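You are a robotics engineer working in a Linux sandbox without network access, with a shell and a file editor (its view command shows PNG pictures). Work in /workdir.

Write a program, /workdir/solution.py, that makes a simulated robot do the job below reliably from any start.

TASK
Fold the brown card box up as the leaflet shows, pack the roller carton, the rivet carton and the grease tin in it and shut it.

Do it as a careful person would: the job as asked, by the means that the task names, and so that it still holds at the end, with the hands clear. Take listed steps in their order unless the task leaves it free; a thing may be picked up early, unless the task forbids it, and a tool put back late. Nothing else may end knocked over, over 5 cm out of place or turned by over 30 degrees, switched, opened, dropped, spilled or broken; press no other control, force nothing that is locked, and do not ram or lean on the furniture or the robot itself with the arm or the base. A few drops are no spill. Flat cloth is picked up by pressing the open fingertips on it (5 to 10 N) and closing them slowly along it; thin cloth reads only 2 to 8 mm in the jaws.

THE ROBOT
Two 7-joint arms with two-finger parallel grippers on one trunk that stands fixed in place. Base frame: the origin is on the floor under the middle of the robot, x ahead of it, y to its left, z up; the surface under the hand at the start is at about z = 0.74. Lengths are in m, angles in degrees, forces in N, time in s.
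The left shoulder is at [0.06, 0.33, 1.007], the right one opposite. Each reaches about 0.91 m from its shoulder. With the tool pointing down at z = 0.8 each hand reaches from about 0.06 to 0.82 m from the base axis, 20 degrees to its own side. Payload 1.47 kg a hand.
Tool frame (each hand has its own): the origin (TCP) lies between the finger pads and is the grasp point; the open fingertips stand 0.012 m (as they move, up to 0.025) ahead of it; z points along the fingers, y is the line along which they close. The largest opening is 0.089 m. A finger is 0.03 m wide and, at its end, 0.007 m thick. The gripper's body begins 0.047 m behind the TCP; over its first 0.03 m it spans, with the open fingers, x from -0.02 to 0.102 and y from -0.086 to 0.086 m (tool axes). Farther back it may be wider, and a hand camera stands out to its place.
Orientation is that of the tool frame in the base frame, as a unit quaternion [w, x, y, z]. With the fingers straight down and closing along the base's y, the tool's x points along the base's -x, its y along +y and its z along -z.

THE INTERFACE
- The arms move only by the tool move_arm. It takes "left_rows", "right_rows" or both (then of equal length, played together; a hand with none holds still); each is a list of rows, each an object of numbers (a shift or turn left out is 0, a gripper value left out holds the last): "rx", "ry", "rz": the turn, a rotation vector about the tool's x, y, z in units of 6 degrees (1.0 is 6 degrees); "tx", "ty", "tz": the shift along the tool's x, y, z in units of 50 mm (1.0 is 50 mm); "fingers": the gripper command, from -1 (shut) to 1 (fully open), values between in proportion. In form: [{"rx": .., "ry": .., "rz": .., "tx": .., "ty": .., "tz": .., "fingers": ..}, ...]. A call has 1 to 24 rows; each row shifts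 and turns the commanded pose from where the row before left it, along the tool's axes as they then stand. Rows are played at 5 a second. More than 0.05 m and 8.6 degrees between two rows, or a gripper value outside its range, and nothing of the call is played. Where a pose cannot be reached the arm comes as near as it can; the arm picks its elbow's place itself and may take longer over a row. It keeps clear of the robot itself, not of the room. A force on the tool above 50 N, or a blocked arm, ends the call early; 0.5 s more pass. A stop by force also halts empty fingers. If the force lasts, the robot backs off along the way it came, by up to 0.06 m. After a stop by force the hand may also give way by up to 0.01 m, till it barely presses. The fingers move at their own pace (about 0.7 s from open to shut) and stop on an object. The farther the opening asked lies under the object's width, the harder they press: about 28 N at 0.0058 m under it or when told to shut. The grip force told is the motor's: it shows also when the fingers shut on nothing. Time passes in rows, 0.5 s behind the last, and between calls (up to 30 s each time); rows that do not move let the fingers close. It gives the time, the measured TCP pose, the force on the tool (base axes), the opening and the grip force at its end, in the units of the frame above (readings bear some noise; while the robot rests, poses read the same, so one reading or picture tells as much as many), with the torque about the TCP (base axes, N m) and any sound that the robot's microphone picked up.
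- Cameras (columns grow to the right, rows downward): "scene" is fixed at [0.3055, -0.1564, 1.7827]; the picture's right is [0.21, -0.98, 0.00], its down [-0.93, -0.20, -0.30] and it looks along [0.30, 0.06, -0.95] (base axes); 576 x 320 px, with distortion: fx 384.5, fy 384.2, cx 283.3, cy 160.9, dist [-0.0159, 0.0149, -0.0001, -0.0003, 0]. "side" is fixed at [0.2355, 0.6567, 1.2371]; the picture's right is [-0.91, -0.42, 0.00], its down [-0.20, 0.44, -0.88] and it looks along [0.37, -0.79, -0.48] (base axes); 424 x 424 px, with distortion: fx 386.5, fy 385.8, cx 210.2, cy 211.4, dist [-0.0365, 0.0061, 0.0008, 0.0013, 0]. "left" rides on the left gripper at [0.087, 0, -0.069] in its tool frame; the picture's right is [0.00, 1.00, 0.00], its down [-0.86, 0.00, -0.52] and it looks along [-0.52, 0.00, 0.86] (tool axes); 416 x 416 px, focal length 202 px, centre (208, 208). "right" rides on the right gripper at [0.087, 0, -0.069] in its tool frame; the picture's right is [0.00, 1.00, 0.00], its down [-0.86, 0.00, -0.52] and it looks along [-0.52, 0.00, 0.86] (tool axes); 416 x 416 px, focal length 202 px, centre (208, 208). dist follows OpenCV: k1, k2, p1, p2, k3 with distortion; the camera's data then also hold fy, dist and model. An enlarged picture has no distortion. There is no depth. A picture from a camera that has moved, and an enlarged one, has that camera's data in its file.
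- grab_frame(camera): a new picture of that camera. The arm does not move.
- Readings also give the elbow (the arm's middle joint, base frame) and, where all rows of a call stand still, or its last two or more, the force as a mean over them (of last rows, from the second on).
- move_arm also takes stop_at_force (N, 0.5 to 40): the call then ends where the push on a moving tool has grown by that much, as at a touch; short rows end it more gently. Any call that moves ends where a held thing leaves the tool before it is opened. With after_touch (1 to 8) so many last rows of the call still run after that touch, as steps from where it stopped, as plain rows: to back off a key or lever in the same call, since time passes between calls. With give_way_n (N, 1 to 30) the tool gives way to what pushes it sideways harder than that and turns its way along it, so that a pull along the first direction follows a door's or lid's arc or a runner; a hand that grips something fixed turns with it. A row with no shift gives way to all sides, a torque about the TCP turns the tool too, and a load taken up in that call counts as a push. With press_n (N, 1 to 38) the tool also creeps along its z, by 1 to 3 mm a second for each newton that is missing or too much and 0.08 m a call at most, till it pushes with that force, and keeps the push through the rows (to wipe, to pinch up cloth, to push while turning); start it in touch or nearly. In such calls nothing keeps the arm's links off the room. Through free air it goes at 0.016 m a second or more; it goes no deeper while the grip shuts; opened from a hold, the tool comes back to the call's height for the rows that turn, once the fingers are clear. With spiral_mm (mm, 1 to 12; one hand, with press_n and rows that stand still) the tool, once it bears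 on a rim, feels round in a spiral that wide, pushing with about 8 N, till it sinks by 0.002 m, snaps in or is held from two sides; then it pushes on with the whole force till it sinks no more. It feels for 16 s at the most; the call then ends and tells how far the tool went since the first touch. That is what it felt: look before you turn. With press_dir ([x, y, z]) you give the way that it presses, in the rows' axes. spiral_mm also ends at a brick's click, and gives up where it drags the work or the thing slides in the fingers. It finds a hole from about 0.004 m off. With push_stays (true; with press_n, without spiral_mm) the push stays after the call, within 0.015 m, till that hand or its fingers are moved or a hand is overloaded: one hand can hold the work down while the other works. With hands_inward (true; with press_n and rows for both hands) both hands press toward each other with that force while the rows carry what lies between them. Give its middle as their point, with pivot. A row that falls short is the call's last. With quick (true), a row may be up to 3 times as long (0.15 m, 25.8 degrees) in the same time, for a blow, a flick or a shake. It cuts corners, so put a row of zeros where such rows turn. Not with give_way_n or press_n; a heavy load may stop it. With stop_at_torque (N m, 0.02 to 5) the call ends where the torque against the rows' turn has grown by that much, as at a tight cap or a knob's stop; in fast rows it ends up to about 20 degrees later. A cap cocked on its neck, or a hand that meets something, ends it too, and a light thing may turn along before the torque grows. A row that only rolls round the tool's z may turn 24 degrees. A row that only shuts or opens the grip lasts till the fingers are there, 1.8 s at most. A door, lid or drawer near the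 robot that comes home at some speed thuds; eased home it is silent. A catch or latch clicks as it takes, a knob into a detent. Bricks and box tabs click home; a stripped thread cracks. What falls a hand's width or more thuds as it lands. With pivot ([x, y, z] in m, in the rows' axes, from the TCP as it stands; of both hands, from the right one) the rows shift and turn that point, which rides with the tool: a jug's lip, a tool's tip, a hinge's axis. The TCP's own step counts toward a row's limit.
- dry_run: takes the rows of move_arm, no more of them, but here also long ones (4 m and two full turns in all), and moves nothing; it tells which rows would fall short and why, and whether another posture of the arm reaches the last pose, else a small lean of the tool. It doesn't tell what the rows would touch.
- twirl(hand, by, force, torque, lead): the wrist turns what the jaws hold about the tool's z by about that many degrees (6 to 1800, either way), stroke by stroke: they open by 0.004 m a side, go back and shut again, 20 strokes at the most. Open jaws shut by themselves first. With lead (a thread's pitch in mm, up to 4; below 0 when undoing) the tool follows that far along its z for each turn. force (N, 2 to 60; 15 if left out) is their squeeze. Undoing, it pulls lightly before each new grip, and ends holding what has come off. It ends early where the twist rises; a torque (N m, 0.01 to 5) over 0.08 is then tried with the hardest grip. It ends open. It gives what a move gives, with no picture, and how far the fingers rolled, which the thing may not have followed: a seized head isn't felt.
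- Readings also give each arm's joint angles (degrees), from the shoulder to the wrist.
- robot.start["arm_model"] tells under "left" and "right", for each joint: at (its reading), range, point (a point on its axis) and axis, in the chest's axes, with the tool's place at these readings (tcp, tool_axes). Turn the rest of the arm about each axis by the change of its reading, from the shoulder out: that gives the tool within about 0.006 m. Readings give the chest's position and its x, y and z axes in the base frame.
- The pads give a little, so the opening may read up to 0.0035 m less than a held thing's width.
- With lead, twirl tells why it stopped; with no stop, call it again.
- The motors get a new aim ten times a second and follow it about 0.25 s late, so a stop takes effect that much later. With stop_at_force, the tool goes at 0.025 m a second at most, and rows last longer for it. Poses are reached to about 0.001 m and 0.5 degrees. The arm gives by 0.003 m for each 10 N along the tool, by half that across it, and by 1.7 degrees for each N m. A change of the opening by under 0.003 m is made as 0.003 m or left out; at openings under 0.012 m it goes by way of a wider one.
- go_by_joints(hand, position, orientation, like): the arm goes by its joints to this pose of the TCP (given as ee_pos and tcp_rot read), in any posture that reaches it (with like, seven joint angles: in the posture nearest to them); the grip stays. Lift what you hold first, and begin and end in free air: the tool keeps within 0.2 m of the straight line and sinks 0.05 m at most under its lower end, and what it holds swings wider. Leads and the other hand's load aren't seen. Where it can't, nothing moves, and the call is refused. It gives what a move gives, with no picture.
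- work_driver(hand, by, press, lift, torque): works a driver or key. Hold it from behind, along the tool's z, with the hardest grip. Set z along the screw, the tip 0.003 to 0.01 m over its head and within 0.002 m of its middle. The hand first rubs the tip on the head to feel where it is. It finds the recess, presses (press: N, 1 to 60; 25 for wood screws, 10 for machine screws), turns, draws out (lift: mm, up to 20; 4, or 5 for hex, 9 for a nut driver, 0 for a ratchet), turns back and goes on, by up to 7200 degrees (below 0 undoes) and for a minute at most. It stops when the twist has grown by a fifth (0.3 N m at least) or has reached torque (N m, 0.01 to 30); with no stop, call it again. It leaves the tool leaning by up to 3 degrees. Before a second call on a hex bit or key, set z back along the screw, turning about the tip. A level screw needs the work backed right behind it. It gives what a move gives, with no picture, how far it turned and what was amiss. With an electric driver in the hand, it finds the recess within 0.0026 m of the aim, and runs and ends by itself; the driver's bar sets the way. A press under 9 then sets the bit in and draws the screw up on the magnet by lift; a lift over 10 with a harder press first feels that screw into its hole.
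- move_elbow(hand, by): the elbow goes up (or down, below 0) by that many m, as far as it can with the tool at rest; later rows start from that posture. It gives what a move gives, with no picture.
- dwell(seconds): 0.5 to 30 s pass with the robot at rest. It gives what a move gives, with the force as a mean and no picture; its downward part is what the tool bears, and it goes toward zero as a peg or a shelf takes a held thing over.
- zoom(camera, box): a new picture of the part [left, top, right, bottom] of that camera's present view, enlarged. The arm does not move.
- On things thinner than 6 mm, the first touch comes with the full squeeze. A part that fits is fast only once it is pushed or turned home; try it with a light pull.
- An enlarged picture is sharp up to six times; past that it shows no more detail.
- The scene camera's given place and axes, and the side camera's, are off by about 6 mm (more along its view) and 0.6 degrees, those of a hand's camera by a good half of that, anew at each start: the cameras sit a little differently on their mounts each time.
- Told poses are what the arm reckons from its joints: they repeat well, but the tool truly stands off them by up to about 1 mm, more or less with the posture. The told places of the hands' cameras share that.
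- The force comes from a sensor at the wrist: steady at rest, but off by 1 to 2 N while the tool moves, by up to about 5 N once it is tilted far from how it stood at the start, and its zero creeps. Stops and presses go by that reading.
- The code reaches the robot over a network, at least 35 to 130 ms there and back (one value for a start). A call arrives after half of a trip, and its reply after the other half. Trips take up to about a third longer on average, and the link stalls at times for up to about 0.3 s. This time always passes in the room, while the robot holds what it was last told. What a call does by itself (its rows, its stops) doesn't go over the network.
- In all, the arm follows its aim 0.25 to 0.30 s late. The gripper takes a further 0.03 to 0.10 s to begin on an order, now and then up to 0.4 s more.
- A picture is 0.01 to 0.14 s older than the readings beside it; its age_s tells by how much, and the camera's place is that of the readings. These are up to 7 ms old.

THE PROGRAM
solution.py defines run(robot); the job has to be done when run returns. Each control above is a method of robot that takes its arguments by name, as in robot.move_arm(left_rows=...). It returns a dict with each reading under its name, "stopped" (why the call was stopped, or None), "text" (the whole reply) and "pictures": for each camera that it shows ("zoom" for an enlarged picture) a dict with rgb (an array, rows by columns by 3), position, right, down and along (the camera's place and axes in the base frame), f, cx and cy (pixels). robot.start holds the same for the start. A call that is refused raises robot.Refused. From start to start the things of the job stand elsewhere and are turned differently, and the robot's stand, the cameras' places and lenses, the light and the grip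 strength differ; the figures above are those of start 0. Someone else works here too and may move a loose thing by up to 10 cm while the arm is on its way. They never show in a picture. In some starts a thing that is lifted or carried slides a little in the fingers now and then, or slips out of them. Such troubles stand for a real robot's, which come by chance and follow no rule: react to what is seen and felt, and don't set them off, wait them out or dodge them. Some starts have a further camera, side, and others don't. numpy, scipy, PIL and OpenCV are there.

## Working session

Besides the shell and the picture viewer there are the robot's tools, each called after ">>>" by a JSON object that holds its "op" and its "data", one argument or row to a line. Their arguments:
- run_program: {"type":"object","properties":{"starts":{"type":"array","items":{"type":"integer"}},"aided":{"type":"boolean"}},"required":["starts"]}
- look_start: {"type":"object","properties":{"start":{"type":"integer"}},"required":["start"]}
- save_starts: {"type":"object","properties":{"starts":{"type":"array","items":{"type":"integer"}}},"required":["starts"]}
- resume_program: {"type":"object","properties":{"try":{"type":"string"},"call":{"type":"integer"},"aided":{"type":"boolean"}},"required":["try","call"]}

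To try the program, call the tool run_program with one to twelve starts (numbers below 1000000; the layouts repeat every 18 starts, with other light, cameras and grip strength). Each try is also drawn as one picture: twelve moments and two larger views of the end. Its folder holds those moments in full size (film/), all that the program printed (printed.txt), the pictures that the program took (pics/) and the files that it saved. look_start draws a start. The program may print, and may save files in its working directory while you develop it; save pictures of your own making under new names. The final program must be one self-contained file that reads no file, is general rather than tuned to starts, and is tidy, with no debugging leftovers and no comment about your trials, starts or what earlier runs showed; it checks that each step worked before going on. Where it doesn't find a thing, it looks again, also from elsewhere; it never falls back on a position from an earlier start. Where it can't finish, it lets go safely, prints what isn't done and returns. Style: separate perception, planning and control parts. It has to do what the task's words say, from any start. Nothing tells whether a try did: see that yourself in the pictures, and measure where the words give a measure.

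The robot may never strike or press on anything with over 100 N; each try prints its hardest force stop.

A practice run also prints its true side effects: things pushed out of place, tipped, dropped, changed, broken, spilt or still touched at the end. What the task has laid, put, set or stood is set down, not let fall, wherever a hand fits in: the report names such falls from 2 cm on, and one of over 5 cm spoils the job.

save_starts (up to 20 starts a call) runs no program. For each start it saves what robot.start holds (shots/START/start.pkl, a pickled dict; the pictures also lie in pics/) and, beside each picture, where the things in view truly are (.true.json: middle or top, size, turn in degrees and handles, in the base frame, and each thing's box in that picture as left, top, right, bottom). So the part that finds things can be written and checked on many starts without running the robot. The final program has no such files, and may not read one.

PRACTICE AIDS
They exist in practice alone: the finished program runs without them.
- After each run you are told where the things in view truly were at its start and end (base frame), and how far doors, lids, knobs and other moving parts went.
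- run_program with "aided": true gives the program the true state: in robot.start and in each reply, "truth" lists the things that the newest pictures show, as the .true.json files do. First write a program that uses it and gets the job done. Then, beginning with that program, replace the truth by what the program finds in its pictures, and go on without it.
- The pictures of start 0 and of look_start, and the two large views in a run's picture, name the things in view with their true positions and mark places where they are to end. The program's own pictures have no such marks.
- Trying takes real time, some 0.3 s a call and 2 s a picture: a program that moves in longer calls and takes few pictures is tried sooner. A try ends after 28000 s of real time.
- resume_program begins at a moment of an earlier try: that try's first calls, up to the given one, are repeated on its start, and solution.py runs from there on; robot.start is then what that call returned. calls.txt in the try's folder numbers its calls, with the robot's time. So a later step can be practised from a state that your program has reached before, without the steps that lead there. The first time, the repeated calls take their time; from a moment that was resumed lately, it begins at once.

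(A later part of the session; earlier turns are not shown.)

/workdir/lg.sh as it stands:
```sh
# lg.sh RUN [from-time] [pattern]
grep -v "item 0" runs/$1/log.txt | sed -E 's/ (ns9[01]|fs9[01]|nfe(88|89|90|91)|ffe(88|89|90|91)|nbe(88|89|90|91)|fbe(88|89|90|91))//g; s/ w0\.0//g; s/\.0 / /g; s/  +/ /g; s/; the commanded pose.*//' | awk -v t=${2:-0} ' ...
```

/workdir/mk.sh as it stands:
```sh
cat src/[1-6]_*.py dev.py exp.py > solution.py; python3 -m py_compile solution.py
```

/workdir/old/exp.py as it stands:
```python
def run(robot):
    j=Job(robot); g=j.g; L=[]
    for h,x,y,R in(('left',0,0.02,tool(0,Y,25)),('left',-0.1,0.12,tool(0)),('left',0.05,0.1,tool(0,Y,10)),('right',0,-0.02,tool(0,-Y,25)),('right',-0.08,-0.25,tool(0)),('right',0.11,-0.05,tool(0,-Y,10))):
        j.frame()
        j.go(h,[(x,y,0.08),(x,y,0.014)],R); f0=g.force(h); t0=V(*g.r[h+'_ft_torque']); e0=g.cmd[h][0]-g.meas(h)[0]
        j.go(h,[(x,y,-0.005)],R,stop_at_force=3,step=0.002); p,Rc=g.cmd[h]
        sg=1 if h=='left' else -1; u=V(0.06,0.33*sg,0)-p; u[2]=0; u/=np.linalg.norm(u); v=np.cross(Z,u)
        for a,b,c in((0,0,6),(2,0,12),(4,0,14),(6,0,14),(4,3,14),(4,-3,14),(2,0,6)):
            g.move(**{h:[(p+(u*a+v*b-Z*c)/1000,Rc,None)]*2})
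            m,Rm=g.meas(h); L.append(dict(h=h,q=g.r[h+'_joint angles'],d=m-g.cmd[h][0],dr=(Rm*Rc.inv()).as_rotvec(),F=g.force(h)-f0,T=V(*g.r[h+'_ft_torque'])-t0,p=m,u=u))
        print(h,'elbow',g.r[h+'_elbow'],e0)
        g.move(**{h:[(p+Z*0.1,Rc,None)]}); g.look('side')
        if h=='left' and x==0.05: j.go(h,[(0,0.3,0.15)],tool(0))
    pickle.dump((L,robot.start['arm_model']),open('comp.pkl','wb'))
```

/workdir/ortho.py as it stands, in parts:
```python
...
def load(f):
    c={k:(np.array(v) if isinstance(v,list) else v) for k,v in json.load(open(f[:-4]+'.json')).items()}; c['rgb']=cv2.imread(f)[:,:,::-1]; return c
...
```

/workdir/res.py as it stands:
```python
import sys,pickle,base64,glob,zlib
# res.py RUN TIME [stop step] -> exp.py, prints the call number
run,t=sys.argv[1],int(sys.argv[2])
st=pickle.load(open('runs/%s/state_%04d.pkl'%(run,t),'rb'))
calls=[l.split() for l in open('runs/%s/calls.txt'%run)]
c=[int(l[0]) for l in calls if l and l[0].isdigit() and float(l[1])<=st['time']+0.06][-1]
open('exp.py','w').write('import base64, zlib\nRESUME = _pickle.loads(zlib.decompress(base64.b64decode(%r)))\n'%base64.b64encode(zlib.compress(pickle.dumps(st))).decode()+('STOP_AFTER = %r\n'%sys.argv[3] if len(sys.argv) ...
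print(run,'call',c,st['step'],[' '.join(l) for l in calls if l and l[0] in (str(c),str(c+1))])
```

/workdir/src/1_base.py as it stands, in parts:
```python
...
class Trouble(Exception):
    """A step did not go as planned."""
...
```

```bash
cd /workdir; for d in runs/05[0-4]*; do if [ $(grep -c pinch $d/log.txt) -ge 5 ]; then echo $d; grep pinch $d/log.txt | sed -E 's/ (ns|fs|nfe|ffe|nbe|fbe)[0-9-]+//g; s/  +/ /g' | cut -c1-110; fi; done; grep -B2 -A1 "will not slide" runs/050_start*/log.txt | grep -v item | cut -c1-130 | head -8
```

```text
runs/051_start25
527.9 pinch 20.8 l [ 1.1 84.3 8.9] F[ 1.5 -0.8 3.6] w25.6 T 485.0 -9.0 y-1.0 fw89 wt96 iw64
534.1 pinch 19.8 l [ 1.1 85.4 9. ] F[ 1.5 -0.6 2.9] w24.8 T 485.0 -8.0 y-1.0 fw89 wt94 iw68
541.2 pinch 18.9 l [ 0.4 83.1 7.2] F[-0.4 1.4 1.3] w25.2 T 485.0 -10.0 y-1.0 fw89 wt91 iw71
547.4 pinch 17.5 l [ 0.1 87.7 7.1] F[ 0.7 -0.8 0.4] w20.4 T 485.0 -8.0 y-1.0 fw89 wt80 iw88
553.5 pinch 13.9 l [ 0.6 89.7 6.1] F[0. 0. 0.3] w14.8 T 485.0 -9.0 y-1.0 fw89 wt72 iw102
560.6 pinch 22.0 l [ 0.1 83.6 7.1] F[-0.2 -0.2 0. ] w9.2 T 484.0 -18.0 y-1.0 fw90 wt85 iw96
runs/051_start27
513.0 pinch 23.7 l [ 1.2 81.5 7.6] F[-0.3 -0.3 0. ] w26.8 T 491.0 -70.0 y1.0 fw89 wt96 iw64
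519.4 pinch 21.0 l [ 1.2 84. 7.6] F[-0.5 -0.5 -0.1] w25.6 T 491.0 -68.0 y0.0 fw89 wt93 iw69
526.8 pinch 21.8 l [ 1.6 81.4 8.2] F[-0.2 0.2 2. ] w23.2 T 492.0 -72.0 y0.0 fw89 wt88 iw76
533.1 pinch 20.0 l [ 1.4 86. 7.8] F[-0.2 0.4 1.3] w20.3 T 491.0 -69.0 y0.0 fw89 wt81 iw86
539.5 pinch 15.1 l [ 0.7 88.2 7.4] F[-0.5 0.6 0.7] w15.1 T 491.0 -70.0 y1.0 fw89 wt72 iw101
546.9 pinch 25.0 l [ 1. 82.3 6.9] F[-0.2 0. 0.1] w9.2 T 491.0 -78.0 y0.0 fw90 wt83 iw97
runs/051_start30
524.7 pinch 21.8 l [ 0.3 82.6 6.9] F[-0.9 -1.8 4.4] w26.0 T 536.0 -10.0 y-1.0 fw89 wt95 iw65
530.8 pinch 19.3 l [ 0.6 84.6 6.7] F[-1.2 -2. 2.8] w25.3 T 536.0 -9.0 y-1.0 fw89 wt92 iw69
537.9 pinch 20.9 l [ 0.7 82.5 6. ] F[-1. 0.6 1. ] w25.5 T 537.0 -11.0 y-1.0 fw89 wt92 iw70
544.0 pinch 19.8 l [ 0.5 85.4 6.1] F[-0.3 -1.3 0.5] w23.1 T 537.0 -9.0 y-1.0 fw89 wt86 iw79
550.2 pinch 19.8 l [ 1.1 88.3 5.7] F[-0.6 0.5 1.5] w17.2 T 537.0 -9.0 y-1.0 fw89 wt74 iw97
557.3 pinch 23.1 l [ 0.4 84.1 5.6] F[-0.8 2.3 -0.2] w9.2 T 538.0 -17.0 y0.0 fw90 wt85 iw95
runs/053_start36
545.2 pinch 22.4 l [ 0.5 83.2 7.9] F[-1.3 -0.7 5. ] w25.5 T 532.0 -12.0 y1.0 fw89 wt96 iw65
551.4 pinch 20.0 l [ 0.9 84.9 8.3] F[-0.1 -0.9 3.4] w24.9 T 532.0 -11.0 y1.0 fw89 wt93 iw68
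558.7 pinch 18.8 l [ 0.5 83.5 6.5] F[-0.5 -1.6 0.4] w24.9 T 535.0 -12.0 y0.0 fw89 wt90 iw73
564.9 pinch 17.1 l [ 0.3 86.9 6. ] F[-0.4 -0.1 0. ] w19.6 T 535.0 -11.0 y1.0 fw89 wt79 iw90
571.7 pinch 22.5 l [-0.1 90.1 5.6] F[ 0.2 -0.4 -1.1] w9.2 T 535.0 -13.0 y1.0 fw90 wt72 iw108
runs/050_start20/log.txt:TROUBLE the box will not slide to where it can be worked on
runs/050_start20/log.txt-256.1 WATCH 9 571.5 -0.5 y-12.6  [460.   2.] E -0.5 1.5 y0.4 
--
runs/050_start20/log.txt:TROUBLE the box will not slide to where it can be worked on
runs/050_start20/log.txt-472.6 WATCH 18 566.0 -0.6 y-11.3  [447.   1.] E -1.0 1.4 y-0.3 
--
runs/050_start20/log.txt:TROUBLE the box will not slide to where it can be worked on
runs/050_start20/log.txt-687.6 WATCH 27 562.7 -0.0 y-10.2  [426.   1.] E -0.3 1.0 y-0.2 
```

```bash
cd /workdir; cat > v/exp_abort.py <<'E'
_log = dev_log
def dev_log(j, tag, *hands):
    _log(j, tag, *hands)
    if ABORT and tag == ABORT[0]:
        ABORT.pop(0); raise Trouble('abort at ' + tag)
E
python3 res.py 054_start201 983; echo "ABORT = ['lid112', 'lid159', 'lid169']" >> exp.py; cat v/exp_abort.py >> exp.py; sh mk.sh
```

```text
054_start201 call 569 shut the lid ['569 983.3 s dwell', '570 983.4 s grab_frame']
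```

>>> {"op": "resume_program", "data": {
  "try": "054_start201",
  "call": 569,
  "aided": true
}}

```text
start 201: the program ran to its end; ended at 1167 s after 104 calls; force stops 0; side effects: none; picture: runs/059_start201/film.png
truly, at the start (base frame, m): brown card box middle [0.653, 0.03, 0.741], turned 164.0 degrees; roller carton middle [0.587, 0.374, 0.75], turned -108.0 degrees; brown card box inside top [0.653, 0.028, 0.743], turned 164.0 degrees; rivet carton middle [0.758, 0.27, 0.748], turned 171.0 degrees; grease tin middle [0.597, -0.39, 0.748], turned 170.0 degrees; brown card box right lid wing middle [0.49, -0.168, 0.741], turned to 0.0 degrees (shut 90.0, open 0.0); brown card box right back ear middle [0.512, -0.053, 0.741], turned to 0.0 degrees (shut 90.0, open 0.0); brown card box lid middle [0.59, -0.193, 0.741], turned to 0.0 degrees (shut 90.0, open 0.0); brown card box right front ear middle [0.577, 0.174, 0.741], turned to -0.0 degrees (shut 90.0, open 0.0); brown card box back wall middle [0.621, -0.084, 0.741], turned to -0.0 degrees (shut 90.0, open 0.0); brown card box right side middle [0.544, 0.061, 0.741], turned to 0.0 degrees (shut 90.0, open 0.0); brown card box lid flap middle [0.561, -0.297, 0.741], turned to 0.0 degrees (shut 90.0, open 0.0); brown card box left lid wing middle [0.688, -0.224, 0.741], turned to 0.0 degrees (shut 90.0, open 0.0); brown card box front wall middle [0.685, 0.144, 0.741], turned to -0.0 degrees (shut 90.0, open 0.0); brown card box wall top middle [0.694, 0.172, 0.741], turned to -0.0 degrees (shut 90.0, open 0.0); brown card box inner wall middle [0.702, 0.201, 0.741], turned to -0.0 degrees (shut 90.0, open 0.0)
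truly, at the end (base frame, m): brown card box middle [0.596, 0.031, 0.741], turned -178.0 degrees; roller carton middle [0.597, -0.016, 0.753], turned -178.0 degrees; rivet carton middle [0.575, 0.091, 0.751], turned -179.0 degrees; brown card box wall top middle [0.593, 0.119, 0.795], turned to 87.4 degrees (shut 90.0, open 0.0); brown card box lid flap middle [0.593, 0.111, 0.783], turned to 89.8 degrees (shut 90.0, open 0.0); brown card box front wall middle [0.592, 0.122, 0.768], turned to 89.5 degrees (shut 90.0, open 0.0); brown card box lid middle [0.597, 0.023, 0.8], turned to 89.1 degrees (shut 90.0, open 0.0); brown card box left lid wing middle [0.676, 0.031, 0.779], turned to 95.7 degrees (shut 90.0, open 0.0); brown card box right lid wing middle [0.516, 0.025, 0.779], turned to 93.4 degrees (shut 90.0, open 0.0); brown card box back wall middle [0.6, -0.062, 0.768], turned to 87.4 degrees (shut 90.0, open 0.0); brown card box left side middle [0.683, 0.034, 0.768], turned to 89.4 degrees (shut 90.0, open 0.0); brown card box right side middle [0.51, 0.027, 0.768], turned to 89.5 degrees (shut 90.0, open 0.0); brown card box right back ear middle [0.542, -0.06, 0.768], turned to 89.4 degrees (shut 90.0, open 0.0); brown card box left back ear middle [0.657, -0.055, 0.768], turned to 89.4 degrees (shut 90.0, open 0.0); leaflet middle [0.884, -0.025, 0.887], turned -90.0 degrees
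truly, parts that move: brown card box right lid wing turns from 90 (shut) to 0 (open) degrees: 0 at the start, 0 to 95.3 on the way, 93.4 at the end; brown card box right back ear turns from 90 (shut) to 0 (open) degrees: 0 at the start, 0 to 90 on the way, 89.4 at the end; brown card box lid turns from 90 (shut) to 0 (open) degrees: 0 at the start, -0.7 to 89.1 on the way, 89.1 at the end; brown card box right front ear turns from 90 (shut) to 0 (open) degrees: -0 at the start, -0 to -0 on the way, -0 at the end; brown card box back wall turns from 90 (shut) to 0 (open) degrees: -0 at the start, -0 to 90.5 on the way, 87.4 at the end; brown card box right side turns from 90 (shut) to 0 (open) degrees: 0 at the start, 0 to 89.5 on the way, 89.5 at the end; brown card box lid flap turns from 90 (shut) to 0 (open) degrees: 0 at the start, 0 to 106.9 on the way, 89.8 at the end; brown card box left lid wing turns from 90 (shut) to 0 (open) degrees: 0 at the start, 0 to 97.8 on the way, 95.7 at the end
shut the lid: abort at lid112
shut the lid: abort at lid159
shut the lid: abort at lid169
The box is folded, packed and shut.
```

```bash
cd /workdir; sh lg.sh 059_start201 0 | sed -E 's/ (ns|fs|nfe|ffe|nbe|fbe|fw|wt|iw)[0-9]+//g' | cut -c1-150 | head -60
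```

```text
984.6 ==== shut the lid
place 34 None None []
 touch left True z 21 want 20.0
996.1 hold l [-36.4 32.1 25.6] F[-1.6 -0.1 9.3] T 590 33 y0 bw16 flap76 nw95 fwg98
1006.3 lid112 l [-36.3 32.2 25.6] F[-1.5 -0.2 9.4] r [ -0.4 -53.2 184. ] F[-0.2 -0.6 0. ] T 590 33 y0 bw90 lid22 flap76 nw95 fwg98
TROUBLE abort at lid112
1012.5 WATCH 4 591.5 32.6 y0.3 bw30 lid5 flap43 nw97 fwg99 [313. 0.] E 1.5 -0.4 y0.3 nfe+91 ffe+91 iw+3 flap-33
1012.5 ==== shut the lid
place 35 None None []
 touch left True z 20.9 want 20.0
1026.3 hold l [-35.3 32.9 25.6] F[-0.8 -0.1 9.2] T 590 33 y0 bw29 lid6 flap76 nw95 fwg98
1036.4 lid112 l [-35.2 32.9 25.7] F[-0.6 -0.4 8.9] r [ 0.2 -53.3 183.2] F[-0.5 -0.2 0.2] T 590 33 y0 bw90 lid21 flap76 nw95 fwg98
1050.2 lid159 l [ -0.3 107.2 39.5] F[-0.2 0.1 0.4] r [-0.5 0.3 93.6] F[-0.4 -0.2 0.3] T 590 33 y0 bw90 lid68 flap76 nw95 fwg98
TROUBLE abort at lid159
1057.1 WATCH 8 591.6 32.1 y0.3 bw45 lid30 flap25 nw97 fwg98 [247. 4.] E 1.6 -0.9 y0.3 nfe+91 ffe+91 iw+3 flap-51
1057.1 ==== shut the lid
place 35 None None []
 touch left True z 20.8 want 20.0
1069.9 hold l [-36.1 32.9 25.5] F[-0.8 -0.3 8.9] T 590 33 y0 bw44 lid30 flap76 nw95 fwg98
1076.5 lid112 l [-36. 32.9 25.5] F[-0.6 -0.4 8.5] r [ 0.3 -53.4 183.4] F[ 0.1 -0.5 -0.2] T 591 33 y0 bw72 lid45 flap76 nw95 fwg98
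1090 lid159 l [ -0.1 106.9 40.2] F[ 0.4 0.3 -0.3] r [ 0.6 -0.8 93.8] F[ 0.4 -0.2 0.7] T 591 32 y0 bw90 lid68 flap76 nw95 fwg98
1096.4 lid169 l [ 0.1 90.1 65.7] F[ 0.1 2. -0.2] r [ 0.5 29.8 82.1] F[ 0.1 -2. 2.5] T 591 32 y0 bw90 lid78 flap107 nw95 fwg98
TROUBLE abort at lid169
1103.7 WATCH 12 592 31.5 y0.2 bw47 lid41 flap80 nw96 fwg98 [214. 2.] E 1 -0.5 y0.2 nfe+91 ffe+91 iw+3 flap+2
1103.7 ==== shut the lid
place 35 None None []
 touch left True z 20.8 want 20.0
1118 hold l [-35.7 33.3 25.5] F[-0.9 0.3 9. ] T 591 32 y0 bw45 lid41 flap78 nw95 fwg98
1122.8 lid112 l [-35.7 33.3 25.5] F[-0.7 -0.2 8.7] r [ -0.2 -52.3 183.6] F[0. 0. 0.2] T 591 32 y0 bw65 lid54 flap78 nw95 fwg98
1136.3 lid159 l [ 0.3 106.5 39. ] F[ 0.1 0.1 -0.2] r [ 0.1 1.9 94.2] F[0.2 0.3 0.7] T 596 30 y2 bw86 lid73 flap77 nw93 fwg96
1142 lid169 l [ 0.6 90.1 64. ] F[-0.1 1.7 -0.9] r [ 0.2 31.3 80.7] F[-0.4 -1.2 2. ] T 596 31 y2 bw87 lid81 flap98 nw93 fwg96
1146.8 lid183 l [ 1. 182.6 114.5] F[ 0. 0. -0.2] r [ 0.5 33.8 65.7] F[0.3 0.1 0.9] T 596 31 y2 bw87 lid89 flap90 nw93 fwg96
1167.2 WATCH 16 597.5 30.5 y2.2 bw87 lid92 flap88 nw96 fwg98 [230. 0.] E 1.5 -0.5 y0.2 nfe+91 ffe+91 wt-3 iw+4 lid+3 nw+3 fwg+3
```

```bash
cd /workdir; python3 - <<'E'
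import pickle,glob
for f in sorted(glob.glob('runs/059_start201/d*.pkl')):
    T=pickle.load(open(f,'rb'))['truth']; r=T.get('rivet carton',{}); print(f[-15:],r.get('centre'),r.get('yaw'),'rivet carton' in T['seen'],T['brown card box']['centre'])
E
tail -22 runs/059_start201/joints.txt | cut -c1-150 | head -12
```

```text
d001_glance.pkl [0.573, 0.094, 0.751] 177.0 True [0.59, 0.033, 0.741]
d002_glance.pkl [0.573, 0.094, 0.751] 177.0 True [0.59, 0.033, 0.741]
d003_glance.pkl [0.573, 0.094, 0.751] 177.0 True [0.59, 0.033, 0.741]
/d004_watch.pkl [0.573, 0.094, 0.751] 177.0 True [0.59, 0.033, 0.741]
d005_glance.pkl [0.573, 0.094, 0.751] 177.0 True [0.59, 0.033, 0.741]
d006_glance.pkl [0.573, 0.094, 0.751] 177.0 True [0.59, 0.033, 0.741]
d007_glance.pkl [0.573, 0.094, 0.751] 177.0 True [0.59, 0.033, 0.741]
/d008_watch.pkl [0.573, 0.093, 0.751] 178.0 True [0.59, 0.033, 0.741]
d009_glance.pkl [0.573, 0.093, 0.751] 178.0 True [0.59, 0.033, 0.741]
d010_glance.pkl [0.573, 0.093, 0.751] 178.0 True [0.59, 0.033, 0.741]
d011_glance.pkl [0.573, 0.093, 0.751] 178.0 True [0.59, 0.033, 0.741]
/d012_watch.pkl [0.572, 0.093, 0.751] 177.0 True [0.591, 0.032, 0.741]
d013_glance.pkl [0.572, 0.093, 0.751] 177.0 True [0.591, 0.032, 0.741]
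d014_glance.pkl [0.572, 0.093, 0.751] 177.0 True [0.591, 0.032, 0.741]
d015_glance.pkl [0.572, 0.093, 0.751] 177.0 True [0.591, 0.032, 0.741]
/d016_watch.pkl [0.575, 0.091, 0.751] -179.0 True [0.596, 0.031, 0.741]
1112.0 l [ 17.  18.   4. 113.  28.  44.  92.] p[556.  75. 873.] r [13. 13. -2. 98. 15. 67. 95.] p[ 592. -176.  991.] [0.1749, -0.3059, 1.28]
1113.4 l [ 17.  24.   6. 115.  31.  37.  88.] p[557.  75. 816.] r [13. 13. -2. 98. 15. 67. 95.] p[ 592. -176.  991.] [0.1749, -0.3059, 1.28]
1115.0 l [ 16.  27.   6. 115.  32.  34.  86.] p[557.  75. 794.] r [13. 13. -2. 98. 15. 67. 95.] p[ 592. -176.  991.] [0.1749, -0.3059, 1.28]
1116.8 l [ 16.  28.   6. 115.  32.  34.  86.] p[556.  75. 788.] r [13. 13. -2. 98. 15. 67. 95.] p[ 592. -176.  991.] [0.1749, -0.3059, 1.28]
1118.0 l [ 16.  28.   6. 115.  33.  33.  85.] p[556.  75. 788.] r [13. 13. -2. 98. 15. 67. 95.] p[ 592. -176.  991.] [0.1749, -0.3059, 1.28]
1119.4 l [ 16.  28.   6. 115.  33.  33.  85.] p[556.  75. 788.] r [ 15.  16.  -1. 101.  16.  61.  96.] p[ 592. -148.  951.] [0.187, -0.297, 1.2741]
1122.8 l [ 16.  28.   6. 115.  33.  33.  85.] p[556.  75. 788.] r [ 24.  24.   2.  90.  11.  61. 111.] p[592. -27. 947.] [0.213, -0.259, 1.2519]
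1127.5 l [ 16.  28.   6. 115.  33.  33.  85.] p[556.  75. 788.] r [ 24.  24.   2.  90.  11.  61. 111.] p[592. -28. 947.] [0.2131, -0.2588, 1.2529]
1128.3 l [ 16.  28.   6. 115.  32.  34.  86.] p[556.  75. 789.] r [ 24.  24.   2.  90.  11.  61. 111.] p[592. -28. 947.] [0.2131, -0.2588, 1.2529]
1129.3 l [ 17.  22.   5. 114.  30.  40.  89.] p[557.  75. 838.] r [ 24.  24.   2.  90.  11.  61. 111.] p[592. -28. 947.] [0.2131, -0.2588, 1.2529]
1132.3 l [ 10.  28.   3. 110.  31.  41.  79.] p[592. 149. 801.] r [ 24.  24.   2.  90.  11.  61. 111.] p[592. -28. 947.] [0.2131, -0.2588, 1.2529]
1136.3 l [ 10.  28.   3. 110.  31.  41.  79.] p[592. 148. 802.] r [ 28.  35.   3.  89.  11.  50. 114.] p[592.  27. 858.] [0.2432, -0.2281, 1.2179]
```

```bash
cd /workdir && wc -l src/* && cat final.py mk.sh
```

```text
  210 src/1_base.py
  309 src/2_perception.py
  274 src/3_planning.py
  168 src/4_control.py
  696 src/5_skills.py
   41 src/6_job.py
 1698 total
# builds the final solution.py from src/ without dev lines
import glob,re
s=''.join(open(f).read() for f in sorted(glob.glob('src/[1-6]_*.py')))
s=s.replace("        if not dev_resume(worker, steps):  #dev\n            worker.survey()","        worker.survey()")
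s=''.join(l for l in s.splitlines(True) if not l.rstrip().endswith('#dev'))
assert 'dev_' not in s
open('solution.py','w').write(s); compile(s,'s','exec')
print(len(s.splitlines()),'lines; long:',[i+1 for i,l in enumerate(s.splitlines()) if len(l)>120])
cat src/[1-6]_*.py dev.py exp.py > solution.py; python3 -m py_compile solution.py
```

```bash
cd /workdir && cat src/6_job.py
```

```text
# ---------------------------------------------------------------------------------------------------------------------
# The job
# ---------------------------------------------------------------------------------------------------------------------

def job_steps():
    return [Side('far', 1), Side('near', -1), Ears('front', 'left'), Ears('back', 'right'),
            WallTop(), FrontCrease(), FrontWall(), Wing('far', 1), Wing('near', -1), Flap(),
            *map(Pack, ITEMS), BackCrease(), Shut()]


def carry_out(worker, step, coming):
    """Works on the step till the pictures show it done."""
    for _ in range(ATTEMPTS):
        if step.done(worker):
            return
        dev_step(worker, step)  #dev
        try:
            worker.make_room(coming)
            step.do(worker)
        except Trouble as trouble:
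            print(f'{step.name}: {trouble}')
            dev_print('TROUBLE', trouble)  #dev
        worker.watch([worker.box.having(step.result)], step.result, **step.lookout)
    if not step.done(worker):
        raise Trouble(f'{ATTEMPTS} attempts failed')


def run(robot):
    worker, steps = Worker(robot), job_steps()
    try:
        if not dev_resume(worker, steps):  #dev
            worker.survey()
        while steps:
            carry_out(worker, steps[0], [step.needs for step in steps])
            steps.pop(0)
        print('The box is folded, packed and shut.')
    except Trouble as trouble:
        print(f'Stopped: {trouble}. Not done: {", ".join(step.name for step in steps)}.')
        worker.withdraw()
```

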